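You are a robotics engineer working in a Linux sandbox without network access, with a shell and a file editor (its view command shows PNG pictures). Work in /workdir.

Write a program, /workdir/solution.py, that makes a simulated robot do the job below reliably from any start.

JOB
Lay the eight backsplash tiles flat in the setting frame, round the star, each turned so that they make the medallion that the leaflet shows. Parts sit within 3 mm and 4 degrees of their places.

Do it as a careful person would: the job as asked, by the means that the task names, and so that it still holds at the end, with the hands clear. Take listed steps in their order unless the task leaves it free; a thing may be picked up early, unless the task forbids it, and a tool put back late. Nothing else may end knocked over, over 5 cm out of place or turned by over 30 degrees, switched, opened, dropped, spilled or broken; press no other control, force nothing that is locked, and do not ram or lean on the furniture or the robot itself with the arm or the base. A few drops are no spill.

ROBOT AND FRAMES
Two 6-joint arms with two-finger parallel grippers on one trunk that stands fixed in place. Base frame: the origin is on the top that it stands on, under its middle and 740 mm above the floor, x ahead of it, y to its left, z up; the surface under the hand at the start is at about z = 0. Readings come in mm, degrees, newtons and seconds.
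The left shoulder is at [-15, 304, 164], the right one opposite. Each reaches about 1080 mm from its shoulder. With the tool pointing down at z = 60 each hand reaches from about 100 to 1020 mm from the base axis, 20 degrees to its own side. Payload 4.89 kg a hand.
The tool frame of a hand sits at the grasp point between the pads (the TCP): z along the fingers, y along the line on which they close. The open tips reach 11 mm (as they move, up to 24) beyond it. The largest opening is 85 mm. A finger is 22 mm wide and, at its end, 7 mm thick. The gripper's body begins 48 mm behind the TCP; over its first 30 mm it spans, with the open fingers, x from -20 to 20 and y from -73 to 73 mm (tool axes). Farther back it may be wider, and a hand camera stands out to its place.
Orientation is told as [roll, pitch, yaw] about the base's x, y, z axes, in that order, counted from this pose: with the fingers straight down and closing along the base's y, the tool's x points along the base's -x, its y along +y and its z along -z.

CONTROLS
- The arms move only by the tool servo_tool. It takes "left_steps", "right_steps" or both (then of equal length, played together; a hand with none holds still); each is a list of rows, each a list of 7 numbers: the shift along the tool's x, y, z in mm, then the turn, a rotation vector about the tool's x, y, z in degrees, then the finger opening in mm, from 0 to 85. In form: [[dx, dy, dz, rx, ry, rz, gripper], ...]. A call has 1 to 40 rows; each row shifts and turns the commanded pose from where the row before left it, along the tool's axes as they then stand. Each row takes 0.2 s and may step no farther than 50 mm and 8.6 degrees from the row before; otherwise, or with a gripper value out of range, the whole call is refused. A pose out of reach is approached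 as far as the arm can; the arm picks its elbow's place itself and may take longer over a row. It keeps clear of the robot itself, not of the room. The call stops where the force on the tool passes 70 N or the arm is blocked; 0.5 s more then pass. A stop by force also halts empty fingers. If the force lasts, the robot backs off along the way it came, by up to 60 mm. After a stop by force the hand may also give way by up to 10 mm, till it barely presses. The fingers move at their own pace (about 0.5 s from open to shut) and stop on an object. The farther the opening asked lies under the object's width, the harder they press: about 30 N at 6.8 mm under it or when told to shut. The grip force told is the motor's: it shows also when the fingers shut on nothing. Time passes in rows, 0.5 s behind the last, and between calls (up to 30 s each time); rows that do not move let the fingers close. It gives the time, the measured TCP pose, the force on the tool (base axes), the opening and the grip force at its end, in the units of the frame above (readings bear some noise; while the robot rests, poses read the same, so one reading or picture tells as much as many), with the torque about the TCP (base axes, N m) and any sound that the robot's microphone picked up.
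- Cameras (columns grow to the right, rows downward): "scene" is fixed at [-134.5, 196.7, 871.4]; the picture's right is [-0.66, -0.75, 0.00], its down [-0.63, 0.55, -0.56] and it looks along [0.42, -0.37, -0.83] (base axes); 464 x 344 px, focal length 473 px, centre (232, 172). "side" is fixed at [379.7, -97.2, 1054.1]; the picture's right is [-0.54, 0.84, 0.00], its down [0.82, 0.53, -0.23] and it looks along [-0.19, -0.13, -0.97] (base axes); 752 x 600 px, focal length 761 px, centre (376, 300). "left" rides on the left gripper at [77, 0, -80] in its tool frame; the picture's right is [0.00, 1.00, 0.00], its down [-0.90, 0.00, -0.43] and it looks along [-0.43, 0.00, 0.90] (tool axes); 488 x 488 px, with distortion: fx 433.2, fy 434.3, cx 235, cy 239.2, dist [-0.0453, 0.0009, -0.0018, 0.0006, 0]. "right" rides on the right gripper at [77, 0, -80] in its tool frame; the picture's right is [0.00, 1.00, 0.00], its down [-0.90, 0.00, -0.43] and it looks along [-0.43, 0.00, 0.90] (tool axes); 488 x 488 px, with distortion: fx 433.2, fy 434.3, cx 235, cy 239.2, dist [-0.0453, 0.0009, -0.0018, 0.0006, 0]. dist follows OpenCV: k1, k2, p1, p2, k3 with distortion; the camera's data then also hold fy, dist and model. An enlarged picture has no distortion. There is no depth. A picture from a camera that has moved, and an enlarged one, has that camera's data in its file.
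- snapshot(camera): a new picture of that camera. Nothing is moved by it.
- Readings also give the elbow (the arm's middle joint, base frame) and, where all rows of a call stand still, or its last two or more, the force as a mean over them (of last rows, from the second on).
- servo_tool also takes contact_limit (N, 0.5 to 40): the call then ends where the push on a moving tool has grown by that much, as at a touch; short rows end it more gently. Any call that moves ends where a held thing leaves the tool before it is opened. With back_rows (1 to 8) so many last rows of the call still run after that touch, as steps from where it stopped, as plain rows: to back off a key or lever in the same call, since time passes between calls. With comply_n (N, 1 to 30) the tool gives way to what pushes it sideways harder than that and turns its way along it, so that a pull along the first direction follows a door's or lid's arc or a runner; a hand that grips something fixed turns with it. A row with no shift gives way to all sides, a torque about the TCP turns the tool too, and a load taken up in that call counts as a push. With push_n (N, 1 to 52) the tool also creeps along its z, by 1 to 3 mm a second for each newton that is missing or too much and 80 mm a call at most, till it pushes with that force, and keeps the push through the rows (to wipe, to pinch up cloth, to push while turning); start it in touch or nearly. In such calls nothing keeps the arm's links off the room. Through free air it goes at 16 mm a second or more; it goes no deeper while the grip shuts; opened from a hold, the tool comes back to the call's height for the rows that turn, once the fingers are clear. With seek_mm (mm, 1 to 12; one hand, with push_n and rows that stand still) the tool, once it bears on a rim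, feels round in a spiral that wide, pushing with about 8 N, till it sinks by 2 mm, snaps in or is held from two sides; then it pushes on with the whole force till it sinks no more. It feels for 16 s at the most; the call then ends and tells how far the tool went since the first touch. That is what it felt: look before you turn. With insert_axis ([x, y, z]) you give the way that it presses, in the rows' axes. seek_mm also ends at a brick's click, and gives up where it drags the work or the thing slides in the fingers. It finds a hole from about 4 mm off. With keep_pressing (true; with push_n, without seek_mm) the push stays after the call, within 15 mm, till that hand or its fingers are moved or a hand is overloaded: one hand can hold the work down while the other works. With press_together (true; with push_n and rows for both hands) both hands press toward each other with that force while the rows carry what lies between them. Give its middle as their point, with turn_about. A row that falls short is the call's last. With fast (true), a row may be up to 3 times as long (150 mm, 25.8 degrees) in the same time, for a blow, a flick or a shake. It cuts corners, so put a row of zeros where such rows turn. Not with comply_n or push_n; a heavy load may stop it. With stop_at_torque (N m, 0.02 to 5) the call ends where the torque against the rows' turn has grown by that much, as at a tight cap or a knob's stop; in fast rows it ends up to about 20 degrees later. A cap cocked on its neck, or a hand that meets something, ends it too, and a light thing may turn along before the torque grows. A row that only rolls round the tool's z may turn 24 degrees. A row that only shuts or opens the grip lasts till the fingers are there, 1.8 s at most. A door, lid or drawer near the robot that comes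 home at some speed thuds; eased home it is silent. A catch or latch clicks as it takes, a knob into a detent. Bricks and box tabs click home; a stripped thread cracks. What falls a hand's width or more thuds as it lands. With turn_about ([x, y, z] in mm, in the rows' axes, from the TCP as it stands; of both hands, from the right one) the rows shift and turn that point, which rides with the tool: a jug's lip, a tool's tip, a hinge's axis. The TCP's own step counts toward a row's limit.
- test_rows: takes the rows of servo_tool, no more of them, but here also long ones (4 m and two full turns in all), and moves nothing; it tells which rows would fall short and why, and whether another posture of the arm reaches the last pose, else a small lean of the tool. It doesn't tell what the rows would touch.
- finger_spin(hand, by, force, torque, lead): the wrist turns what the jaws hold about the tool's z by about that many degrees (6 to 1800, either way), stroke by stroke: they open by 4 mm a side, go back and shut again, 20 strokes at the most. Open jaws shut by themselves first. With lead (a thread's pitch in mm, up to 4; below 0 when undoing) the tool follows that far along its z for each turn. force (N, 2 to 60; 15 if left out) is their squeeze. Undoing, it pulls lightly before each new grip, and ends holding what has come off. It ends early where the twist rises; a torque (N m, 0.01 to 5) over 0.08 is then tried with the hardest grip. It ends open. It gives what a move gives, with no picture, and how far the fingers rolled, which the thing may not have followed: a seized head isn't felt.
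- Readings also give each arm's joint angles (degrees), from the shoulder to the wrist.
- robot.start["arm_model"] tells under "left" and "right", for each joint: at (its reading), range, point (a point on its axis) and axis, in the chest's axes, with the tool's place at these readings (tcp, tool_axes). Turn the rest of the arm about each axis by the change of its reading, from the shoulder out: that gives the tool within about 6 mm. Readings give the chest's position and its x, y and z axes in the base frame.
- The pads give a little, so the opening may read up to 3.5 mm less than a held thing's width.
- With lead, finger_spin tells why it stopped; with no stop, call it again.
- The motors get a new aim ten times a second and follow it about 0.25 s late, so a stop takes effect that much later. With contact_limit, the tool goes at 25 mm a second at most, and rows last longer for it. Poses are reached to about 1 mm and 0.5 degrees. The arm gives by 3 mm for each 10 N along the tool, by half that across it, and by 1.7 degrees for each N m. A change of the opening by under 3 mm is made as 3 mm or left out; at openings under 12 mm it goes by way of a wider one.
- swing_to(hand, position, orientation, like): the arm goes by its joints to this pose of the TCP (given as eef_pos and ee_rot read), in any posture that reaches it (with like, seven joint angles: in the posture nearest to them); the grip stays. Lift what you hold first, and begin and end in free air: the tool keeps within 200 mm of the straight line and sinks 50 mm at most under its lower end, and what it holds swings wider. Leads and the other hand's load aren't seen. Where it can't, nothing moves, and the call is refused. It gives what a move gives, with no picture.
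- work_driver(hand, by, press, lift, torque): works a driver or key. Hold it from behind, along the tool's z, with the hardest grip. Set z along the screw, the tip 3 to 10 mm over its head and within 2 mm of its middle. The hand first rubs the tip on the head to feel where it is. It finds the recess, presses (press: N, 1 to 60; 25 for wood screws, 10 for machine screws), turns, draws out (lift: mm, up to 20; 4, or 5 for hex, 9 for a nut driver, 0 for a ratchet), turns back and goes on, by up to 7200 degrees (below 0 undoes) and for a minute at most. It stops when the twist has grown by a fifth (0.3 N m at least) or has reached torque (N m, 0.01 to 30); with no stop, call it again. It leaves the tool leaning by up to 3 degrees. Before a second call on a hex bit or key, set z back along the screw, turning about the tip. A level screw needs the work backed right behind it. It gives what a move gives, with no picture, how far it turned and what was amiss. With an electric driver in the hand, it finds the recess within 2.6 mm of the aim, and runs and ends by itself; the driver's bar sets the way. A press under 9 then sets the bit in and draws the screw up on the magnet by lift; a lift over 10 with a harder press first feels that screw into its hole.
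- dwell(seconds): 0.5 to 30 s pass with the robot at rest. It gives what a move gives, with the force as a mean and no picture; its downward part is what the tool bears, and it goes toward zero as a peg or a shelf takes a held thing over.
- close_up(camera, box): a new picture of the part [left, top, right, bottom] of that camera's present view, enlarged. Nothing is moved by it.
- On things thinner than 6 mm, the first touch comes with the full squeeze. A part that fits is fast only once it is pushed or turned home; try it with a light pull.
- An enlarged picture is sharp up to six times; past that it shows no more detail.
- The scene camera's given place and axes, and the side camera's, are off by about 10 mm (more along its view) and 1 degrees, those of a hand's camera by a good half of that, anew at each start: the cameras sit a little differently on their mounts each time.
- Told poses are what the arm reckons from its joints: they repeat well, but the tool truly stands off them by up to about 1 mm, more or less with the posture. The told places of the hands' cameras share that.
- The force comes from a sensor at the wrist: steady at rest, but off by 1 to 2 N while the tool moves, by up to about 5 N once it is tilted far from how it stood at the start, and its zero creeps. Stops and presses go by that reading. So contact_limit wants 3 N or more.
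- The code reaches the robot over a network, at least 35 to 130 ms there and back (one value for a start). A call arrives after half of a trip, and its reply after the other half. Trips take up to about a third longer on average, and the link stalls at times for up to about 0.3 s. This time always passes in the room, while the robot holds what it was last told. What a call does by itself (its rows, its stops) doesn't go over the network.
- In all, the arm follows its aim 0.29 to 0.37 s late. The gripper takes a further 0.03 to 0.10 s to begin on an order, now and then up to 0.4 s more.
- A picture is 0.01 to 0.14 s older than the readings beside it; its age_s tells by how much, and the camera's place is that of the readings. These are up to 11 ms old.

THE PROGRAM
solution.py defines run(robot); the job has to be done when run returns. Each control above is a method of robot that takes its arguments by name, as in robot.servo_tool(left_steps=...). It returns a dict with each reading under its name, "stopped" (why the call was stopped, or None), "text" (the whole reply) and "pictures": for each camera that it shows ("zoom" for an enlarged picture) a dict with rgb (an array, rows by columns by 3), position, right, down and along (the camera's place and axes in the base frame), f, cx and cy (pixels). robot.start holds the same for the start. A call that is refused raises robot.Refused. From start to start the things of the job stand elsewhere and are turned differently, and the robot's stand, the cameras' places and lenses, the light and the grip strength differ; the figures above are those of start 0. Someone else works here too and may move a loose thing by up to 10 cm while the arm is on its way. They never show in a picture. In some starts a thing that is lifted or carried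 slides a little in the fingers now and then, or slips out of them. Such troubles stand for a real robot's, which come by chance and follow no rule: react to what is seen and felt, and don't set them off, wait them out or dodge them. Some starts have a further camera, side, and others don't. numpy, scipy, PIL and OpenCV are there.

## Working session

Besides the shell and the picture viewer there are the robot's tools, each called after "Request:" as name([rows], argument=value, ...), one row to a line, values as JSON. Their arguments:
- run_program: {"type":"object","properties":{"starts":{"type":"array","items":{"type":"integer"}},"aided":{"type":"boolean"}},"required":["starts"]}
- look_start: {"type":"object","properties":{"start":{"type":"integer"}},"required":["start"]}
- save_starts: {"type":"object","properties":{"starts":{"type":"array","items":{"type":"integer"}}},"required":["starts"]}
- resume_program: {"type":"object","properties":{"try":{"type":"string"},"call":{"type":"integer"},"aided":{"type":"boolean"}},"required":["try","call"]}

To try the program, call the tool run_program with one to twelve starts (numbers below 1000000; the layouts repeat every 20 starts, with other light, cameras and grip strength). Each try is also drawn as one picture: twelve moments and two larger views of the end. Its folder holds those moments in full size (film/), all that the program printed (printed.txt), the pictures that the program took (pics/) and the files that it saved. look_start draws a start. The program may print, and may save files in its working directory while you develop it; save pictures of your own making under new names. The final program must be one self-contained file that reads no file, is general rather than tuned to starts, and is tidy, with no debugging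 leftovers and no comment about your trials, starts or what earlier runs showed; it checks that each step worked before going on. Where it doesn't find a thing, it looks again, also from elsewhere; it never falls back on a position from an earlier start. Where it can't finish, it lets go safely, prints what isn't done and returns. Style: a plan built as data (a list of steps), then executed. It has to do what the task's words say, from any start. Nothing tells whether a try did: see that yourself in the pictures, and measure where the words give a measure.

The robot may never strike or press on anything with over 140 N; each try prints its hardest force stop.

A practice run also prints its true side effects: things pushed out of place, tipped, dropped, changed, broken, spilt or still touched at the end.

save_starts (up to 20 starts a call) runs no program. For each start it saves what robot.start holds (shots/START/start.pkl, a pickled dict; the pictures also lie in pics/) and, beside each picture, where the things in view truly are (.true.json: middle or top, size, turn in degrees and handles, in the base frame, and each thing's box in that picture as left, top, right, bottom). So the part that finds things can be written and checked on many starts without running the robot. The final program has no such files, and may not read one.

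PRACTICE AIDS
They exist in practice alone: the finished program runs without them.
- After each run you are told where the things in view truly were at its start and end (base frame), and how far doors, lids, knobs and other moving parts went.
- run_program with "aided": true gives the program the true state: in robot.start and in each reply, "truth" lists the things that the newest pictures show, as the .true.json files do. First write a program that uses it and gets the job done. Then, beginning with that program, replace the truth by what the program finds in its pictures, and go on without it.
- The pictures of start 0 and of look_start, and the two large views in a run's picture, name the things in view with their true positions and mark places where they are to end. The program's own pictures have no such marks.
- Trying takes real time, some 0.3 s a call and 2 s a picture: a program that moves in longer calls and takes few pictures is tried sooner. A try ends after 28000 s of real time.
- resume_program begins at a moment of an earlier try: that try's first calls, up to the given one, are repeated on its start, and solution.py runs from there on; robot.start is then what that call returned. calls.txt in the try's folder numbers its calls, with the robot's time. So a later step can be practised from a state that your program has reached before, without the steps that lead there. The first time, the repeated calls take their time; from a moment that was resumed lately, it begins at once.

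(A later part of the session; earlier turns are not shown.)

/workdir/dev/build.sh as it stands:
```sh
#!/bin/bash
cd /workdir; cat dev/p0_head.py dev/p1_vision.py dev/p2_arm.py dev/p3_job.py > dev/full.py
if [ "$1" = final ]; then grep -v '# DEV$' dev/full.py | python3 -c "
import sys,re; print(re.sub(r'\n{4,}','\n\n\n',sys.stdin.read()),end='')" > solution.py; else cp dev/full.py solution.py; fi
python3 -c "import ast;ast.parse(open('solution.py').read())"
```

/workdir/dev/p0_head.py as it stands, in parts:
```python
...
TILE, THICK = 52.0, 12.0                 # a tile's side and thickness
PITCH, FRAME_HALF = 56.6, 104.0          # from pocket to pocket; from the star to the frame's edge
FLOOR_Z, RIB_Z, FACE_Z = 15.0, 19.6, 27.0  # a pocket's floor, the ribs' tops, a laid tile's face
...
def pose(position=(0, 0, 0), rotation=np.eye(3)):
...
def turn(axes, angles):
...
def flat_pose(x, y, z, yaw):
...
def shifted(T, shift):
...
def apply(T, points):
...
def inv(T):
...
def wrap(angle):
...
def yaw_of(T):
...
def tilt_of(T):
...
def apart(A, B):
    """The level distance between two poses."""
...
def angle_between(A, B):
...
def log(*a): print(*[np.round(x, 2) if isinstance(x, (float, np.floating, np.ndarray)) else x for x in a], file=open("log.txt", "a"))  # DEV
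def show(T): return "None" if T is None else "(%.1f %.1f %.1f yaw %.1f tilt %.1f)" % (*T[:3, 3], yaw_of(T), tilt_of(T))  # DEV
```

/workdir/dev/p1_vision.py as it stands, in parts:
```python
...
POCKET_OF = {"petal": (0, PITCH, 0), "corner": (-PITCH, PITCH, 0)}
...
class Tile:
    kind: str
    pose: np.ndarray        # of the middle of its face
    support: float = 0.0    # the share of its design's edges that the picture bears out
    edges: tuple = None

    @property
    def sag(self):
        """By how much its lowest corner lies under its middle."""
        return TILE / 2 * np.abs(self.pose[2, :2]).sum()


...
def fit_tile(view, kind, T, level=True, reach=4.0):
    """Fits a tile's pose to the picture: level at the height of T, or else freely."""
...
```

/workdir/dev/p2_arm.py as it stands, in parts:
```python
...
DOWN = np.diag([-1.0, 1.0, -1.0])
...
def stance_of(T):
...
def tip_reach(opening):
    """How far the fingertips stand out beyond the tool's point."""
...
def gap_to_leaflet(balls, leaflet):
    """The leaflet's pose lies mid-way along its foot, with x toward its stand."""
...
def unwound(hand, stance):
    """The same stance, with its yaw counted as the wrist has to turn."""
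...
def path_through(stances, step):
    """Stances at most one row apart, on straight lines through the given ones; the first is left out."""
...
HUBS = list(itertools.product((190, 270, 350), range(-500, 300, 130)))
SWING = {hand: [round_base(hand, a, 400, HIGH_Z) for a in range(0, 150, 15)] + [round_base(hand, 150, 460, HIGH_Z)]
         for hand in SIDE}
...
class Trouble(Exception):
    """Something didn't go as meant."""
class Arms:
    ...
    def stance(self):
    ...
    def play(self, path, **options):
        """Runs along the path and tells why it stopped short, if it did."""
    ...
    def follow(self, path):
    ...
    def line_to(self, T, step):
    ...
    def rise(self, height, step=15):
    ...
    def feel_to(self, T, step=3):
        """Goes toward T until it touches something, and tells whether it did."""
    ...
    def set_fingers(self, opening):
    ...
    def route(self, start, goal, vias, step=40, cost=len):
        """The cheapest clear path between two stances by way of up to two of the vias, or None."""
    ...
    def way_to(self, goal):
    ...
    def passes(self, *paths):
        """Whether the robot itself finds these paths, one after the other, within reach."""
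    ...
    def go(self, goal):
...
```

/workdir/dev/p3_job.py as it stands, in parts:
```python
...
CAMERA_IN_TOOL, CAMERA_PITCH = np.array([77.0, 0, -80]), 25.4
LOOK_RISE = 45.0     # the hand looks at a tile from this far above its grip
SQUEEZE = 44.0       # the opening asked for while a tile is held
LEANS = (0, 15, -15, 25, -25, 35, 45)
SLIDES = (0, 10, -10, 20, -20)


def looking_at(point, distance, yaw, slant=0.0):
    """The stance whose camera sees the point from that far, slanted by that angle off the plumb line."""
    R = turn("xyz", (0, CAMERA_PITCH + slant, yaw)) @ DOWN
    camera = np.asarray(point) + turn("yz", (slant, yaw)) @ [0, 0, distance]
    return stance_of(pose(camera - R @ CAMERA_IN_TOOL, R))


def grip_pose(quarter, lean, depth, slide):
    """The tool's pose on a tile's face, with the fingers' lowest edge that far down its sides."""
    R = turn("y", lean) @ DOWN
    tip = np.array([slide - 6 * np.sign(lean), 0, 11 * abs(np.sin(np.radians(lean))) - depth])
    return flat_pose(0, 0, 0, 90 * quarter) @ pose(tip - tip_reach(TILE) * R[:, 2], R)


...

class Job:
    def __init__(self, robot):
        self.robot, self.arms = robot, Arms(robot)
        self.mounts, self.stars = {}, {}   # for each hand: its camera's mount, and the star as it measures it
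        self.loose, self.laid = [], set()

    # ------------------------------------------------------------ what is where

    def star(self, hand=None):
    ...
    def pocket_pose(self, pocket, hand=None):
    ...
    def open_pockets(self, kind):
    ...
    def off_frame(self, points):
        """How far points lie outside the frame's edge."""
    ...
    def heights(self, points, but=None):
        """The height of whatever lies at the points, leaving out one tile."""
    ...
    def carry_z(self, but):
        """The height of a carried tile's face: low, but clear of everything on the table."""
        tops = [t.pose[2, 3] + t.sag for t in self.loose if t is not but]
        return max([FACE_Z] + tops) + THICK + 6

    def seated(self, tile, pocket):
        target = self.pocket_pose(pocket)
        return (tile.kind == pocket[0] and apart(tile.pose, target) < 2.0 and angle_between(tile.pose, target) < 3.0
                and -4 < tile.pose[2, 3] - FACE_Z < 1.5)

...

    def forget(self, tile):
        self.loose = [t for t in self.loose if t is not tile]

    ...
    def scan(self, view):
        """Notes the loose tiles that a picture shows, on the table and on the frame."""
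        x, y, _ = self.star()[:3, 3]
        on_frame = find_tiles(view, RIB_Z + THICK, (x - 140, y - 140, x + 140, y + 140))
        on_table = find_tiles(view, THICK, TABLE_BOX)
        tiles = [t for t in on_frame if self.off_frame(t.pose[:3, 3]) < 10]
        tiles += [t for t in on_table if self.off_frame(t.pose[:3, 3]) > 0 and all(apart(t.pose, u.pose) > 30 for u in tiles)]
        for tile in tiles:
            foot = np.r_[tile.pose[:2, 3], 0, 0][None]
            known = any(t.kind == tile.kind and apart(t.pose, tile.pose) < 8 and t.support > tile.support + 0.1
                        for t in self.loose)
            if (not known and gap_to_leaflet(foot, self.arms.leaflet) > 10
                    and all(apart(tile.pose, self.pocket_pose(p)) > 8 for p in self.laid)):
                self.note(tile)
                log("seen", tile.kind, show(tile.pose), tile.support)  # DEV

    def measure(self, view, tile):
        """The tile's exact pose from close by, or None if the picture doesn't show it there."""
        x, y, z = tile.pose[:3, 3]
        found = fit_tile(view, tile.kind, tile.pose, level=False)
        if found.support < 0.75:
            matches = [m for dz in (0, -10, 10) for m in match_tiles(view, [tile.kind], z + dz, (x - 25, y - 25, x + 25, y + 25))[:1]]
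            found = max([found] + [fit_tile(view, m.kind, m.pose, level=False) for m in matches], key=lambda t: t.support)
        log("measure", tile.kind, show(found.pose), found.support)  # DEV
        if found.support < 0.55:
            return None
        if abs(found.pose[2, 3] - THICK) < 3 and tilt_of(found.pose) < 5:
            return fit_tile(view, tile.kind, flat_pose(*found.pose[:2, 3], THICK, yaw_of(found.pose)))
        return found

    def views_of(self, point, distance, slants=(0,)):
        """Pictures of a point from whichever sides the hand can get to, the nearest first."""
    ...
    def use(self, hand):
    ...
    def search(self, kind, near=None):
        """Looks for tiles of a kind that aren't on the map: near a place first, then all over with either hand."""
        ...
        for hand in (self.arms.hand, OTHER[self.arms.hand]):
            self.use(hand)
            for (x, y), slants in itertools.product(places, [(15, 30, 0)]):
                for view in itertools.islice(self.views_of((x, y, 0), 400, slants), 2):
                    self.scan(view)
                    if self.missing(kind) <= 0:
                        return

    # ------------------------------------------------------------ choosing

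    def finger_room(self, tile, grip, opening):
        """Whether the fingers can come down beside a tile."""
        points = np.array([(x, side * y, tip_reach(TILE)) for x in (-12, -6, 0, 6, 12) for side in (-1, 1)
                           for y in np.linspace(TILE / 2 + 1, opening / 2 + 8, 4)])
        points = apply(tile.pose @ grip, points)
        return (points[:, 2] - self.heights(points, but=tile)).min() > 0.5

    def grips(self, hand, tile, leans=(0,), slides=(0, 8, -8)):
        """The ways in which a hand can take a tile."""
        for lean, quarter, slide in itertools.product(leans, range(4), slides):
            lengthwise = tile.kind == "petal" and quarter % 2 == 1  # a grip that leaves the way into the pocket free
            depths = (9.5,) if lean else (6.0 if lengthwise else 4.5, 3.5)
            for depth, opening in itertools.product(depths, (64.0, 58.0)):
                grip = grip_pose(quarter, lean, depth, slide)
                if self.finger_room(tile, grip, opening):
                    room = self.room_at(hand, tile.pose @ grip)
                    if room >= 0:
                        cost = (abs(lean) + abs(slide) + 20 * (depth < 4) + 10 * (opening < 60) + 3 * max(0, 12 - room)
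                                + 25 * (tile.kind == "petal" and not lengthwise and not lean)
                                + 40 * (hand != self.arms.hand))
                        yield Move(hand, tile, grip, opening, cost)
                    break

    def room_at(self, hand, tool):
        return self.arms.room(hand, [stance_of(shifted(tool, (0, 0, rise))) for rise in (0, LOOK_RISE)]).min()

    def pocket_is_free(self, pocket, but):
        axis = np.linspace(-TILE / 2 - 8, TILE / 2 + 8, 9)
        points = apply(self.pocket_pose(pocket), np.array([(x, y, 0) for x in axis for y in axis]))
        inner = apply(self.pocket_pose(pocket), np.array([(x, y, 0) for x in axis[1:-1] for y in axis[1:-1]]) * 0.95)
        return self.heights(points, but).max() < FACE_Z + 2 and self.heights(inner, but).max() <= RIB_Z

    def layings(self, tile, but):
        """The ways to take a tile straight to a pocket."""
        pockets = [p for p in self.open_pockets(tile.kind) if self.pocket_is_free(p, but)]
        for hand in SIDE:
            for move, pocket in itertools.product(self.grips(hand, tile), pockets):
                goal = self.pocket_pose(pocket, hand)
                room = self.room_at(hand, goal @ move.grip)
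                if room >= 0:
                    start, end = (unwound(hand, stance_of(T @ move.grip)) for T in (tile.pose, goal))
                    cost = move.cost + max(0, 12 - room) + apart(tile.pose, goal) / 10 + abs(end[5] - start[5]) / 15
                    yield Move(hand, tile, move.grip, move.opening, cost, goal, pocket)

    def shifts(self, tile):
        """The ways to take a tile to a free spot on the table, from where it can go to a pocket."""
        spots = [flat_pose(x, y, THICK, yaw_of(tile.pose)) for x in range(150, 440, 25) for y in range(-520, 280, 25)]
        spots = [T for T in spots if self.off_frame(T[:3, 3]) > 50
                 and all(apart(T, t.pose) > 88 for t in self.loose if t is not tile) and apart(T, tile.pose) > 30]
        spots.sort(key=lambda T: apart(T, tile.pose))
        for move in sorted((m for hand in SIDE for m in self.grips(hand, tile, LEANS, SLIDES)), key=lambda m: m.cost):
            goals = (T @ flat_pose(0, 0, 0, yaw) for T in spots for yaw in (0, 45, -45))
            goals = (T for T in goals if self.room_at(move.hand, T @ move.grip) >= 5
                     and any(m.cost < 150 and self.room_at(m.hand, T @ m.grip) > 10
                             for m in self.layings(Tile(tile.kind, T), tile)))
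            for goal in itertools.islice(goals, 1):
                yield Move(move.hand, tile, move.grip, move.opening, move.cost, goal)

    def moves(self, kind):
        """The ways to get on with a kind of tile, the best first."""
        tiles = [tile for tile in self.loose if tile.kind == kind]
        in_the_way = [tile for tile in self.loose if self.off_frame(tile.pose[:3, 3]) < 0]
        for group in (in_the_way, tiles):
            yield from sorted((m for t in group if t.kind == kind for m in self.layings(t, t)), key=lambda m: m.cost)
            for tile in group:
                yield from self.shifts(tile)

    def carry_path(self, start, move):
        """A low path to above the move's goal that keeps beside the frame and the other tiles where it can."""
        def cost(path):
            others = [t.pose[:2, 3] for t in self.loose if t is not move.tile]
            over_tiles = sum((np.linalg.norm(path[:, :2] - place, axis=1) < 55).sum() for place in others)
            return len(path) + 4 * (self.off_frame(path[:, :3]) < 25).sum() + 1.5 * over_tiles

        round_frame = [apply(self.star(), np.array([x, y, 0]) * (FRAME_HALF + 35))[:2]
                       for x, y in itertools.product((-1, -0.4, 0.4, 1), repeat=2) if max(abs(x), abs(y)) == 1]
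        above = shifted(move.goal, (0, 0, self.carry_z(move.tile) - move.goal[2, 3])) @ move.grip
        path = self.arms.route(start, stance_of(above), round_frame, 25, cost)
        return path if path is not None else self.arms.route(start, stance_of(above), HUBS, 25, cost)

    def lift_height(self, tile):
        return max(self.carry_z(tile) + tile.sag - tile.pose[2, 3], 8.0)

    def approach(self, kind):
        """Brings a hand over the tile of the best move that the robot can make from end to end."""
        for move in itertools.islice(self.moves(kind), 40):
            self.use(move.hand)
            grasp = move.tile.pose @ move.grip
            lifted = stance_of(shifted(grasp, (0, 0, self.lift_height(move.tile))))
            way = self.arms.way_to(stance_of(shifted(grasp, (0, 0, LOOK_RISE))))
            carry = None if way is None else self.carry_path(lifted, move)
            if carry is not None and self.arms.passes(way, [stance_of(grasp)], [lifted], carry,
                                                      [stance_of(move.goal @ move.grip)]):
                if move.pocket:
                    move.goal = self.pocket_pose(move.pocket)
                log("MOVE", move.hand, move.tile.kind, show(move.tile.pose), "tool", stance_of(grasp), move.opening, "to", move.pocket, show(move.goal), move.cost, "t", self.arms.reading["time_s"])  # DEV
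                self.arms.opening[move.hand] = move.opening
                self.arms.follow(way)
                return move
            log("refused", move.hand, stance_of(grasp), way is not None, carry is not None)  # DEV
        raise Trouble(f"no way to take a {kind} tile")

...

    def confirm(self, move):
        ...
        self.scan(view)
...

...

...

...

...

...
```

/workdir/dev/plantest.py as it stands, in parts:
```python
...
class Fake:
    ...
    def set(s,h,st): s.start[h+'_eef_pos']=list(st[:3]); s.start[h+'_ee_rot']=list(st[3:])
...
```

```bash
cd /workdir; cp dev/p3_job.py dev/p3_job_v1.py; python3 - <<'E'
p='dev/p1_vision.py'; s=open(p).read()
s=s.replace('''    edges: tuple = None

    @property''','''    edges: tuple = None
    exact: bool = False     # measured from close by

    @property''')
open(p,'w').write(s)

p='dev/p3_job.py'; s=open(p).read()
def between(a,b,new):
    global s
    i=s.index(a); j=s.index(b,i) if b else len(s)
    s=s[:i]+new+s[j:]

between("LOOK_RISE = ","def looking_at",'''LOOK_RISE = 45.0     # the hand looks at a tile from this far above its grip
SQUEEZE = 44.0       # the opening asked for while a tile is held
PRESSING = 20.0      # the opening with which the fingertips press on a tile's face
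LEANS = (0, 15, -15, 25, -25, 35, 45)
SLIDES = (0, 10, -10, 20, -20)
OUTLINE = np.array([(x, y, 0) for x in (-1, -0.5, 0, 0.5, 1) for y in (-1, -0.5, 0, 0.5, 1)]) * TILE / 2


''')
between("def grip_pose","class Job:",'''def grip_pose(yaw, lean, depth, slide, opening=TILE):
    """The tool's pose on a tile's face, with the fingers' lowest edge that far below it."""
    R = turn("y", lean) @ DOWN
    tip = np.array([slide - 6 * np.sign(lean), 0, 11 * abs(np.sin(np.radians(lean))) - depth])
    return flat_pose(0, 0, 0, yaw) @ pose(tip - tip_reach(opening) * R[:, 2], R)


@dataclass(eq=False)
class Move:
    """One way to bring a tile to a goal: to a pocket, or else to where it is easier to take."""
    hand: str
    tile: Tile
    grip: np.ndarray
    opening: float
    cost: float
    goal: np.ndarray = None
    pocket: tuple = None

    @property
    def drags(self):
        return self.opening == PRESSING


def cheapest(moves, count):
    return sorted(moves, key=lambda move: move.cost)[:count]


''')
s=s.replace('''        self.loose, self.laid = [], set()
''','''        self.loose, self.laid = [], set()  # the tiles yet to be laid; the pockets that are filled
        self.tried = []                    # the tool's pose at each grip so far
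''')
s=s.replace("return max([FACE_Z] + tops) + THICK + 6","return max([FACE_Z] + tops) + THICK + 9")
between("    def seated(","    def forget(",'''    def seat_of(self, tile):
        """The pocket in which a tile lies flat and rightly turned, or None."""
        for pocket in ((tile.kind, quarter) for quarter in range(4)):
            offset = inv(self.pocket_pose(pocket)) @ tile.pose
            if (np.hypot(*offset[:2, 3]) < 3 and -4 < offset[2, 3] < 1.6
                    and abs(yaw_of(offset)) < 4 and tilt_of(offset) < 3):
                return pocket
        return None

    def note(self, tile):
        """Puts a tile on the map, in place of what was thought to lie there."""
        self.loose = [t for t in self.loose if apart(t.pose, tile.pose) > (40 if t.kind == tile.kind else 12)]
        if tile.exact and self.seat_of(tile):
            self.laid.add(self.seat_of(tile))
        else:
            self.loose.append(tile)

''')
between("        for tile in tiles:\n            foot","    def measure(",'''        for tile in tiles:
            known = [Tile(p[0], self.pocket_pose(p), exact=True) for p in self.laid] + self.loose
            known = [t for t in known if t.kind == tile.kind and (t.exact or t.support > tile.support + 0.1)
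                     and apart(t.pose, tile.pose) < 8 and abs(wrap(yaw_of(t.pose) - yaw_of(tile.pose))) < 8]
            if not known and gap_to_leaflet(np.r_[tile.pose[:2, 3], 0, 0][None], self.arms.leaflet) > 10:
                self.note(tile)
                log("seen", tile.kind, show(tile.pose), tile.support)  # DEV

''')
s=s.replace('''            return fit_tile(view, tile.kind, flat_pose(*found.pose[:2, 3], THICK, yaw_of(found.pose)))
        return found
''','''            found = fit_tile(view, tile.kind, flat_pose(*found.pose[:2, 3], THICK, yaw_of(found.pose)))
        found.exact = True
        return found
''')
between("    # ------------------------------------------------------------ choosing",None,'''    # ------------------------------------------------------------ choosing

    def finger_room(self, tile, grip, opening, margin=1.0):
        """Whether the fingers can come down beside a tile."""
        points = np.array([(x, side * y, tip_reach(TILE)) for x in np.linspace(-11 - margin, 11 + margin, 5)
                           for side in (-1, 1) for y in np.linspace(TILE / 2 + 1, opening / 2 + 7 + margin, 4)])
        points = apply(tile.pose @ grip, points)
        return (points[:, 2] - self.heights(points, but=tile)).min() > 0.5

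    def room_at(self, hand, tool):
        return self.arms.room(hand, [stance_of(shifted(tool, (0, 0, rise))) for rise in (0, LOOK_RISE)]).min()

    def effort(self, hand, tool):
        """What speaks against bringing a hand to that pose: little room, a change of hands, earlier attempts."""
        room = self.room_at(hand, tool)
        repeats = sum(apart(tool, T) < 6 and angle_between(tool, T) < 8 for T in self.tried)
        return 3 * max(0, 12 - room) + 40 * (hand != self.arms.hand) + 35 * repeats if room >= 0 else np.inf

    def grips(self, hand, tile, leans=(0,), slides=(0, 8, -8)):
        """The ways in which a hand can take a tile."""
        for lean, yaw, slide in itertools.product(leans, range(0, 360, 90), slides):
            depths = (9.5,) if lean else (9.5, 6.5, 3.5)
            for depth, (opening, margin) in itertools.product(depths, ((64.0, 4), (58.0, 4), (58.0, 1))):
                grip = grip_pose(yaw, lean, depth, slide)
                if self.finger_room(tile, grip, opening, margin):
                    meets_star = tile.kind == "petal" and yaw % 180 == 0 and not lean
                    cost = (abs(lean) + abs(slide) + 5 * (9.5 - depth) + (64 - opening) + 5 * (4 - margin)
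                            + 15 * meets_star + self.effort(hand, tile.pose @ grip))
                    if cost < np.inf:
                        yield Move(hand, tile, grip, opening, cost)
                    break

    def free_pockets(self, kind, but):
        """The open pockets that no stray tile lies on or close to."""
        return [pocket for pocket in self.open_pockets(kind)
                if self.heights(apply(self.pocket_pose(pocket), OUTLINE * 0.95), but).max() <= RIB_Z
                and self.heights(apply(self.pocket_pose(pocket), OUTLINE * 1.4), but).max() < FACE_Z + 2]

    def layings(self, tile, but):
        """The ways to take a tile straight to a pocket."""
        pockets = self.free_pockets(tile.kind, but)
        for hand in SIDE:
            for move, pocket in itertools.product(self.grips(hand, tile), pockets):
                goal = self.pocket_pose(pocket, hand)
                room = self.room_at(hand, goal @ move.grip)
                if room >= 0:
                    start, end = (unwound(hand, stance_of(T @ move.grip)) for T in (tile.pose, goal))
                    cost = move.cost + max(0, 12 - room) + apart(tile.pose, goal) / 10 + abs(end[5] - start[5]) / 15
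                    yield Move(hand, tile, move.grip, move.opening, cost, goal, pocket)

    def is_handy(self, tile, T):
        """Whether the tile, put at T, could be taken with ease."""
        return any(self.room_at(hand, T @ move.grip) > 12
                   for hand in SIDE for move in self.grips(hand, Tile(tile.kind, T), slides=(0,)))

    def shifts(self, tile):
        """The ways to take a tile to a free spot on the table."""
        spots = [flat_pose(x, y, THICK, yaw_of(tile.pose)) for x in range(150, 440, 25) for y in range(-520, 280, 25)]
        spots = [T for T in spots if self.off_frame(T[:3, 3]) > 50 and apart(T, tile.pose) > 55
                 and all(apart(T, t.pose) > 88 for t in self.loose if t is not tile)]
        spots.sort(key=lambda T: apart(T, tile.pose))
        for move in cheapest((m for hand in SIDE for m in self.grips(hand, tile, LEANS, SLIDES)), 16):
            goals = (T @ flat_pose(0, 0, 0, yaw) for T in spots for yaw in (0, 45, -45))
            move.goal = next((T for T in goals if self.room_at(move.hand, T @ move.grip) >= 5 and self.is_handy(tile, T)), None)
            if move.goal is not None:
                yield move

    def drags(self, tile, goal, pocket=None):
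        """The ways to slide a tile to a goal with the fingertips on its face."""
        for hand, lean, yaw in itertools.product(SIDE, (0,) if pocket else LEANS, range(0, 360, 45)):
            grip = grip_pose(yaw, lean, 0, 0, PRESSING)
            cost = abs(lean) + apart(tile.pose, goal) + self.effort(hand, tile.pose @ grip)
            if cost < np.inf and self.room_at(hand, goal @ grip) >= 0:
                yield Move(hand, tile, grip, PRESSING, cost, goal, pocket)

    def nudges(self, tile):
        """The ways to slide a tile home that has only just missed its pocket."""
        for pocket in self.free_pockets(tile.kind, tile):
            goal = self.pocket_pose(pocket)
            if apart(tile.pose, goal) < 12 and abs(yaw_of(inv(goal) @ tile.pose)) < 15:
                yield from cheapest(self.drags(tile, goal, pocket), 3)

    def pulls(self, tile):
        """The ways to slide a tile out of a tight place: up its slope if it lies aslant, else over the bare table."""
        slope = tile.pose[:2, 2]
        if tile.pose[2, 3] > THICK + 2:
            uphill = -slope if tilt_of(tile.pose) > 3 else (tile.pose - self.star())[:2, 3]
            goals = [shifted(tile.pose, np.r_[14 * uphill / np.linalg.norm(uphill), 0])]
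        else:
            shifts = [turn("z", direction) @ [length, 0, 0] for length in (40, 70, 100) for direction in range(0, 360, 30)]
            goals = [shifted(tile.pose, shift) for shift in shifts
                     if all(self.heights(apply(shifted(tile.pose, part * shift), OUTLINE), tile).max() == 0
                            for part in (0.25, 0.5, 0.75, 1))]
            goals = itertools.islice((T for T in goals if self.is_handy(tile, T)), 2)
        return cheapest((move for goal in goals for move in self.drags(tile, goal)), 12)

    def moves(self, kind):
        """The ways to get on with a kind of tile, the best first."""
        strays = [tile for tile in self.loose if self.off_frame(tile.pose[:3, 3]) < 15]
        wanted = [tile for tile in self.loose if tile.kind == kind and tile not in strays]
        for group in (strays, wanted):
            yield from cheapest((move for tile in group if tile.kind == kind
                                 for move in [*self.nudges(tile), *cheapest(self.layings(tile, tile), 8)]), 32)
            for tile in group:
                yield from self.shifts(tile)
                yield from self.pulls(tile)
        for tile in self.loose:
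            if tile.kind != kind and any(apart(tile.pose, t.pose) < 80 for t in wanted):
                yield from self.shifts(tile)

    def carry_path(self, start, move):
        """A low path to above the move's goal that keeps beside the frame and the other tiles where it can."""
        def cost(path):
            others = [t.pose[:2, 3] for t in self.loose if t is not move.tile]
            over_tiles = sum((np.linalg.norm(path[:, :2] - place, axis=1) < 55).sum() for place in others)
            return len(path) + 4 * (self.off_frame(path[:, :3]) < 25).sum() + 1.5 * over_tiles

        round_frame = [apply(self.star(), np.array([x, y, 0]) * (FRAME_HALF + 35))[:2]
                       for x, y in itertools.product((-1, -0.4, 0.4, 1), repeat=2) if max(abs(x), abs(y)) == 1]
        above = stance_of(shifted(move.goal, (0, 0, self.carry_z(move.tile) - move.goal[2, 3])) @ move.grip)
        path = self.arms.route(start, above, [start[:2]] + round_frame, 25, cost)
        return path if path is not None else self.arms.route(start, above, HUBS, 25, cost)

    def lift_height(self, tile):
        return max(self.carry_z(tile) + tile.sag - tile.pose[2, 3], 8.0)

    def approach(self, kind):
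        """Brings a hand over the tile of the best move that the robot can make from end to end."""
        for move in self.moves(kind):
            self.use(move.hand)
            if move.pocket:
                move.goal = self.pocket_pose(move.pocket)
            grasp = move.tile.pose @ move.grip
            lifted = stance_of(shifted(grasp, (0, 0, 0 if move.drags else self.lift_height(move.tile))))
            way = self.arms.way_to(stance_of(shifted(grasp, (0, 0, LOOK_RISE))))
            onward = [lifted] if move.drags or way is None else self.carry_path(lifted, move)
            if way is not None and onward is not None and self.arms.passes(
                    way, [stance_of(grasp)], [lifted], onward, [stance_of(move.goal @ move.grip)]):
                log("MOVE", move.hand, move.tile.kind, show(move.tile.pose), "tool", stance_of(grasp).round().astype(int).tolist(), move.opening, "to", move.pocket, show(move.goal), move.cost, "t", self.arms.reading["time_s"])  # DEV
                self.arms.opening[move.hand] = 64.0 if move.drags else move.opening
                self.arms.follow(way)
                return move
            log("refused", move.hand, stance_of(grasp), way is not None, onward is not None)  # DEV
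        raise Trouble(f"no way to take a {kind} tile")

    # ------------------------------------------------------------ handling

    def confirm(self, move):
        """Measures the move's tile from close by, and tells whether the move still fits it."""
        expected, view = move.tile, self.view()
        self.forget(expected)
        tile = self.measure(view, expected)
        if tile is None:
            raise Trouble("the tile isn't where it was seen")
        self.note(tile)
        self.scan(view)
        move.tile = tile
        plain = not move.drags and tile.pose[2, 3] < THICK + 2
        return (tile in self.loose and (plain or expected.exact) and apart(tile.pose, expected.pose) < 8
                and angle_between(tile.pose, expected.pose) < 6
                and (move.drags or self.finger_room(tile, move.grip, move.opening, 0.5)))

    def holding(self):
        return self.arms.opening[self.arms.hand] == SQUEEZE and self.arms.width > SQUEEZE + 3

    def take(self, move):
        grasp = move.tile.pose @ move.grip
        self.arms.follow(self.arms.line_to(shifted(grasp, (0, 0, 22)), 15))
        if self.arms.feel_to(grasp, 4) or np.linalg.norm(self.arms.stance[:3] - grasp[:3, 3]) > 2.5:
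            raise Trouble("the fingers didn't get down beside the tile")
        self.arms.set_fingers(SQUEEZE)
        if abs(self.arms.width - TILE) > 4.5:
            raise Trouble("the fingers didn't close on the tile")
        self.arms.rise(self.lift_height(move.tile), 10)

    def regard_held(self, move):
        """Measures how the tile really sits in the fingers, and gives its pose."""
        view, expected = self.view(), self.arms.tool @ inv(move.grip)
        if not self.holding():
            raise Trouble("the tile slipped out")
        tile = self.measure(view, Tile(move.tile.kind, expected))
        if tile is not None:
            change = inv(expected) @ tile.pose
            if tilt_of(change) < 2.5:
                change = flat_pose(*change[:3, 3], yaw_of(change))
            log("held change", show(change), self.arms.width)  # DEV
            move.grip = inv(change) @ move.grip
        return self.arms.tool @ inv(move.grip)

    def carry(self, move):
        self.regard_held(move)
        path = self.carry_path(self.arms.stance, move)
        if path is None:
            raise Trouble("no clear way for the tile")
        self.arms.follow(path)

    def put(self, move):
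        """Lowers the tile until it or a finger rests, anew if it then doesn't lie true, and lets go."""
        hover = shifted(move.goal, (0, 0, FACE_Z + 17 - move.goal[2, 3]))
        if SPOIL and move.pocket and SPOIL[0] is not None: return self.spoil(move, SPOIL.pop(0))  # DEV
        if SPOIL and move.pocket: SPOIL.pop(0)  # DEV
        for attempt in range(3):
            if attempt:
                self.arms.rise(10, 5)
            self.regard_held(move)
            self.arms.follow(self.arms.line_to(hover @ move.grip, 10))
            self.arms.feel_to(shifted(move.goal, (0, 0, -2)) @ move.grip, 2)
            offset = inv(move.goal) @ self.regard_held(move)
            log("down", show(offset), self.arms.reading["stopped"] is not None)  # DEV
            if np.abs(offset[:2, 3]).max() < (1.6 if move.pocket else 6) and offset[2, 3] < 12 and tilt_of(offset) < 4:
                break
        self.arms.set_fingers(62.0)
        self.arms.rise(40, 10)

    def spoil(self, move, v):  # DEV
        self.regard_held(move)  # DEV
        self.arms.follow(self.arms.line_to(shifted(move.goal, (v[0], v[1], 20)) @ flat_pose(0, 0, 0, v[2]) @ move.grip, 10))  # DEV
        self.arms.set_fingers(62.0)  # DEV
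        log("SPOILT", move.pocket, v)  # DEV
        raise Trouble("test drop")  # DEV

    def drag(self, move):
        """Presses the fingertips on the tile's face and slides it; at a pocket, they circle until it has dropped in."""
        start = move.tile.pose @ move.grip
        self.arms.set_fingers(PRESSING)
        self.arms.follow(self.arms.line_to(shifted(start, (0, 0, 10)), 15))
        if not self.arms.feel_to(shifted(start, (0, 0, -5)), 2):
            raise Trouble("the fingers didn't meet the tile")
        circle = [turn("z", angle) @ [1.8, 0, 0] for angle in range(0, 361, 45)] if move.pocket else []
        stops = [shifted(move.goal, shift) @ move.grip for shift in [np.zeros(3), *circle, np.zeros(3)]]
        stances = [unwound(move.hand, stance_of(T)) for T in stops]
        stopped = self.arms.play(path_through([self.arms.stance, *stances], 4), push_n=8)
        log("dragged", stopped, self.arms.reading["text"][:300])  # DEV
        self.arms.rise(12, 6)
        self.arms.opening[move.hand] = 64.0
        self.arms.rise(30)

    def check(self, move):
        """Looks at a tile that was let go, and notes it as laid or as loose."""
        tile = self.measure(self.view(), Tile(move.tile.kind, move.goal))
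        if tile is None:
            raise Trouble("the tile isn't where it was put")
        self.note(tile)
        log("CHECK", move.pocket, move.pocket in self.laid, show(inv(move.goal) @ tile.pose))  # DEV

    def make(self, move):
        self.tried.append(move.tile.pose @ move.grip)
        self.forget(move.tile)
        for action in (self.drag, self.check) if move.drags else (self.take, self.carry, self.put, self.check):
            action(move)

    def let_go(self):
        """Sets down whatever the hand still holds, right where it is, and lifts the hand clear."""
        if self.holding():
            self.arms.feel_to(shifted(self.arms.tool, (0, 0, THICK + 6 - self.arms.stance[2])))
        if self.arms.opening[self.arms.hand] == SQUEEZE:
            self.arms.set_fingers(60.0)
        self.arms.play(self.arms.line_to(shifted(self.arms.tool, (0, 0, max(0.0, 90 - self.arms.stance[2]))), 15))
        self.arms.opening[self.arms.hand] = 85.0

    # ------------------------------------------------------------ the steps

    def lay(self, kind, count):
        """Works until that many tiles of the kind lie in their pockets."""
        for _ in range(20):
            if 4 - len(self.open_pockets(kind)) >= count:
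                return
            move = None
            try:
                if not any(tile.kind == kind for tile in self.loose):
                    self.search(kind)
                move = self.approach(kind)
                if self.confirm(move):
                    self.make(move)
            except Trouble as trouble:
                print(f"Looking again: {trouble}.")
                log("at", self.arms.stance.round(1).tolist(), self.arms.width, "t", self.arms.reading["time_s"], trouble)  # DEV
                self.let_go()
                if move:
                    self.search(move.tile.kind, self.arms.tool)
                else:
                    self.loose = [tile for tile in self.loose if tile.kind != kind]
        raise Trouble(f"a {kind} tile couldn't be laid")

    def inspect(self):
        """Looks over the whole medallion, and lays again any tile that no longer lies in its pocket."""
        for _ in range(3):
            doubtful = set(self.laid)
            self.arms.opening[self.arms.hand] = 85.0
            for view in itertools.islice(self.views_of(self.star()[:3, 3], 300, (0, 15)), 4):
                tiles = [fit_tile(view, pocket[0], self.pocket_pose(pocket)) for pocket in doubtful]
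                log("inspect", [(round(t.support, 2), self.seat_of(t)) for t in tiles])  # DEV
                doubtful -= {self.seat_of(tile) for tile in tiles if tile.support > 0.6}
                if not doubtful:
                    return
            self.laid -= doubtful
            for kind in POCKET_OF:
                self.lay(kind, 4)

    def withdraw(self):
        self.arms.opening[self.arms.hand] = 85.0
        self.arms.go(SWING[self.arms.hand][0])


SPOIL = []  # DEV


def run(robot):
    job = Job(robot)
    plan = [(job.survey,)]
    plan += [(job.lay, kind, count) for kind in ("petal", "corner") for count in range(1, 5)]
    plan += [(job.inspect,), (job.withdraw,)]
    try:
        for step, *arguments in plan:
            step(*arguments)
        print("All eight tiles lie in their pockets.")
    except (Trouble, robot.Refused) as trouble:
        job.let_go()
        left = " and ".join(f"{len(job.open_pockets(kind))} {kind} tiles" for kind in POCKET_OF)
        print(f"Not finished: {trouble}. Still to be laid: {left}.")
''')
open(p,'w').write(s)
E
dev/build.sh; python3 dev/plantest.py 18 2 15 1 11 17 10 7
```

```text
18 2s Rp(118,-121)>1c14 Rp(350,250)>3c41 Rp(89,-25)>2c73 Lp(92,-306)>0c127 Lc(276,-302)>1c16 Lc(193,44)>0c25 Lc(410,61)>3c29 Rc(298,-526)>2c91
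2 2s Rp(385,-242)>2c20 Rp(163,-177)>1c27 Rp(402,217)>0c32 Lp(202,-424)>3c126 Lc(165,104)>0c15 Lc(257,-307)>1c27 Lc(368,-415)>2c31 Lc(374,325)>3c32
15 3s Rp(403,-348)>3c26 Rp(309,182)>0c30 Rp(105,179)>1c42 Rp(188,-470)lean25>T(250,-445)c72 Lp(250,-445)>2c81 Lc(265,-349)>2c19 Lc(248,1)>3c20 Lc(91,-263)>1c24 Lc(362,50)>0c31
1 3s Rp(125,-112)>1c14 Rp(378,-341)>2c17 Rp(147,4)>3c27 Lp(101,-256)>0c72 Lc(227,96)>0c21 Lc(357,-421)>1c26 Lc(324,68)>3c27 Lc(267,-519)lean25>T(325,-520)c25 Rc(325,-520)>2c77
11 3s Rp(116,-93)>1c22 Rp(287,84)>0c29 Rp(107,34)>3c46 Rp(261,-515)lean15>T(325,-520)c15 Rp(325,-520)>2c38 Rc(250,8)>3c15 Rc(377,-336)>2c19 Rc(381,157)>0c34 Lc(263,-333)>1c64
17 3s Rp(253,25)>1c18 Rp(375,134)>0c33 Lp(237,-344)>2c66 Rp(267,-547)lean15>T(325,-520)c55 Rp(325,-520)>3c47 Rc(134,-154)>0c14 Rc(400,-329)>2c19 Rc(121,80)>3c33 Rc(244,212)>1c46
10 2s Rp(323,128)>0c24 Rp(386,261)>3c45 Rp(311,-471)>2c61 Lp(209,-433)>1c104 Lc(300,-297)>2c16 Lc(94,-279)>1c21 Lc(358,37)>3c23 Lc(214,162)>0c26
7 2s Rp(244,147)>0c29 Rp(359,220)>3c35 Lp(27,-255)>2c65 Lp(273,-396)>1c37 Lc(328,-275)>2c13 Lc(176,-301)>1c24 Lc(65,87)>0c37 Rc(103,233)>3c83
```

Request:
run_program(starts=[8,9,10,11,12,13])

```text
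start 8: the program ran to its end; ended at 317 s after 212 calls; force stops 0; side effects: none; picture: runs/011_start8/film.png
truly, at the start (base frame, mm): petal tile middle [349.0, 214.0, 6.0], turned 124.0 degrees; petal tile middle [376.0, -266.0, 6.0], turned 96.0 degrees; petal tile middle [341.0, 114.0, 6.0], turned 81.0 degrees; petal tile middle [256.0, -251.0, 6.0], turned 168.0 degrees; corner tile middle [73.0, -139.0, 6.0], turned -53.0 degrees; corner tile middle [237.0, 350.0, 6.0], turned 92.0 degrees; corner tile middle [111.0, 12.0, 6.0], turned -67.0 degrees; corner tile middle [201.0, -351.0, 6.0], turned 105.0 degrees; leaflet middle [564.0, -148.0, 133.0], turned -96.0 degrees
truly, at the end (base frame, mm): petal tile middle [238.0, -49.0, 21.0], turned 90.0 degrees; petal tile middle [296.0, -107.0, 21.0], turned 180.0 degrees; petal tile middle [295.0, 7.0, 21.0], turned 0.0 degrees; petal tile middle [351.0, -50.0, 21.0], turned -90.0 degrees; corner tile middle [238.0, 7.0, 21.0], turned -1.0 degrees; corner tile middle [238.0, -107.0, 21.0], turned 90.0 degrees; corner tile middle [352.0, 7.0, 21.0], turned -90.0 degrees; corner tile middle [351.0, -107.0, 21.0], turned -180.0 degrees
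Looking again: stopped in row 1 (right hand): the held thing left the tool; the commanded pose is now the measured one.
Looking again: stopped in row 5 (right hand): the held thing left the tool; the commanded pose is now the measured one.
All eight tiles lie in their pockets.

start 9: the program ran to its end; ended at 264 s after 192 calls; force stops 0; side effects: none; picture: runs/011_start9/film.png
truly, at the start (base frame, mm): petal tile middle [154.0, 107.0, 6.0], turned 2.0 degrees; petal tile middle [262.0, -334.0, 6.0], turned 4.0 degrees; petal tile middle [336.0, 194.0, 6.0], turned -86.0 degrees; petal tile middle [230.0, -442.0, 6.0], turned -150.0 degrees; corner tile middle [123.0, -185.0, 6.0], turned -89.0 degrees; corner tile middle [360.0, 83.0, 6.0], turned 7.0 degrees; corner tile middle [111.0, -63.0, 6.0], turned 105.0 degrees; corner tile middle [412.0, -327.0, 6.0], turned -173.0 degrees; leaflet middle [602.0, -200.0, 133.0], turned -87.0 degrees
truly, at the end (base frame, mm): petal tile middle [294.0, -94.0, 21.0], turned -1.0 degrees; petal tile middle [238.0, -150.0, 21.0], turned 90.0 degrees; petal tile middle [351.0, -151.0, 21.0], turned -90.0 degrees; petal tile middle [295.0, -207.0, 21.0], turned 179.0 degrees; corner tile middle [238.0, -93.0, 21.0], turned -1.0 degrees; corner tile middle [352.0, -93.0, 21.0], turned -88.0 degrees; corner tile middle [237.0, -208.0, 21.0], turned 90.0 degrees; corner tile middle [352.0, -207.0, 21.0], turned -180.0 degrees
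All eight tiles lie in their pockets.

start 10: the program ran to its end; ended at 456 s after 262 calls; force stops 0; side effects: none; picture: runs/011_start10/film.png
truly, at the start (base frame, mm): petal tile middle [323.0, 128.0, 6.0], turned 27.0 degrees; petal tile middle [209.0, -433.0, 6.0], turned 153.0 degrees; petal tile middle [386.0, 261.0, 6.0], turned -145.0 degrees; petal tile middle [311.0, -471.0, 6.0], turned 58.0 degrees; corner tile middle [94.0, -279.0, 6.0], turned 157.0 degrees; corner tile middle [214.0, 162.0, 6.0], turned 9.0 degrees; corner tile middle [358.0, 37.0, 6.0], turned 129.0 degrees; corner tile middle [300.0, -297.0, 6.0], turned -99.0 degrees
truly, at the end (base frame, mm): petal tile middle [295.0, -93.0, 21.0], turned 0.0 degrees; petal tile middle [239.0, -151.0, 21.0], turned 90.0 degrees; petal tile middle [351.0, -150.0, 21.0], turned -90.0 degrees; petal tile middle [296.0, -206.0, 21.0], turned -180.0 degrees; corner tile middle [238.0, -207.0, 21.0], turned 90.0 degrees; corner tile middle [238.0, -94.0, 21.0], turned 0.0 degrees; corner tile middle [351.0, -93.0, 21.0], turned -90.0 degrees; corner tile middle [352.0, -207.0, 21.0], turned 180.0 degrees
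Looking again: the tile isn't where it was seen.
Looking again: stopped in row 16 (left hand): the held thing left the tool; the commanded pose is now the measured one.
All eight tiles lie in their pockets.

start 11: the program ran to its end; ended at 291 s after 202 calls; force stops 0; side effects: none; picture: runs/011_start11/film.png
truly, at the start (base frame, mm): petal tile middle [107.0, 34.0, 6.0], turned 131.0 degrees; petal tile middle [261.0, -515.0, 6.0], turned -82.0 degrees; petal tile middle [287.0, 84.0, 6.0], turned -173.0 degrees; petal tile middle [116.0, -93.0, 6.0], turned -143.0 degrees; corner tile middle [377.0, -336.0, 6.0], turned -87.0 degrees; corner tile middle [250.0, 8.0, 6.0], turned -84.0 degrees; corner tile middle [381.0, 157.0, 6.0], turned -75.0 degrees; corner tile middle [263.0, -333.0, 6.0], turned -110.0 degrees; leaflet middle [572.0, -87.0, 133.0], turned -92.0 degrees
truly, at the end (base frame, mm): petal tile middle [352.0, -150.0, 21.0], turned -90.0 degrees; petal tile middle [295.0, -207.0, 21.0], turned -179.0 degrees; petal tile middle [294.0, -94.0, 21.0], turned 0.0 degrees; petal tile middle [238.0, -150.0, 21.0], turned 90.0 degrees; corner tile middle [352.0, -207.0, 21.0], turned 179.0 degrees; corner tile middle [352.0, -93.0, 21.0], turned -89.0 degrees; corner tile middle [237.0, -93.0, 21.0], turned 0.0 degrees; corner tile middle [238.0, -207.0, 21.0], turned 90.0 degrees
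All eight tiles lie in their pockets.

start 12: the program ran to its end; ended at 306 s after 200 calls; force stops 0; side effects: none; picture: runs/011_start12/film.png
truly, at the start (base frame, mm): petal tile middle [61.0, 134.0, 6.0], turned 130.0 degrees; petal tile middle [104.0, -21.0, 6.0], turned -54.0 degrees; petal tile middle [400.0, 154.0, 6.0], turned 54.0 degrees; petal tile middle [293.0, -347.0, 6.0], turned 41.0 degrees; corner tile middle [245.0, -265.0, 6.0], turned -8.0 degrees; corner tile middle [303.0, 158.0, 6.0], turned 64.0 degrees; corner tile middle [205.0, 207.0, 6.0], turned -74.0 degrees; corner tile middle [380.0, -273.0, 6.0], turned -15.0 degrees; leaflet middle [597.0, 34.0, 133.0], turned -94.0 degrees
truly, at the end (base frame, mm): petal tile middle [239.0, -51.0, 21.0], turned 90.0 degrees; petal tile middle [353.0, -50.0, 21.0], turned -90.0 degrees; petal tile middle [294.0, 6.0, 21.0], turned 0.0 degrees; petal tile middle [295.0, -107.0, 21.0], turned 180.0 degrees; corner tile middle [238.0, -107.0, 21.0], turned 90.0 degrees; corner tile middle [238.0, 7.0, 21.0], turned -1.0 degrees; corner tile middle [352.0, 7.0, 21.0], turned -90.0 degrees; corner tile middle [352.0, -107.0, 21.0], turned 180.0 degrees; leaflet middle [597.0, 34.0, 133.0], turned -94.0 degrees
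Looking again: the tile isn't where it was seen.
All eight tiles lie in their pockets.

start 13: the program ran to its end; ended at 293 s after 198 calls; force stops 0; side effects: none; picture: runs/011_start13/film.png
truly, at the start (base frame, mm): petal tile middle [258.0, 231.0, 6.0], turned 23.0 degrees; petal tile middle [213.0, -400.0, 6.0], turned 101.0 degrees; petal tile middle [385.0, 100.0, 6.0], turned -81.0 degrees; petal tile middle [360.0, -427.0, 6.0], turned -159.0 degrees; corner tile middle [322.0, -186.0, 6.0], turned 90.0 degrees; corner tile middle [227.0, 139.0, 6.0], turned -49.0 degrees; corner tile middle [128.0, 102.0, 6.0], turned 57.0 degrees; corner tile middle [382.0, -319.0, 6.0], turned -158.0 degrees; leaflet middle [578.0, -79.0, 133.0], turned -96.0 degrees
truly, at the end (base frame, mm): petal tile middle [295.0, 6.0, 21.0], turned 0.0 degrees; petal tile middle [239.0, -50.0, 21.0], turned 90.0 degrees; petal tile middle [353.0, -50.0, 21.0], turned -90.0 degrees; petal tile middle [294.0, -107.0, 21.0], turned -180.0 degrees; corner tile middle [238.0, -107.0, 21.0], turned 90.0 degrees; corner tile middle [239.0, 8.0, 21.0], turned 0.0 degrees; corner tile middle [353.0, 6.0, 21.0], turned -90.0 degrees; corner tile middle [351.0, -107.0, 21.0], turned 180.0 degrees
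Looking again: stopped in row 5 (right hand): the held thing left the tool; the commanded pose is now the measured one.
All eight tiles lie in their pockets.
```

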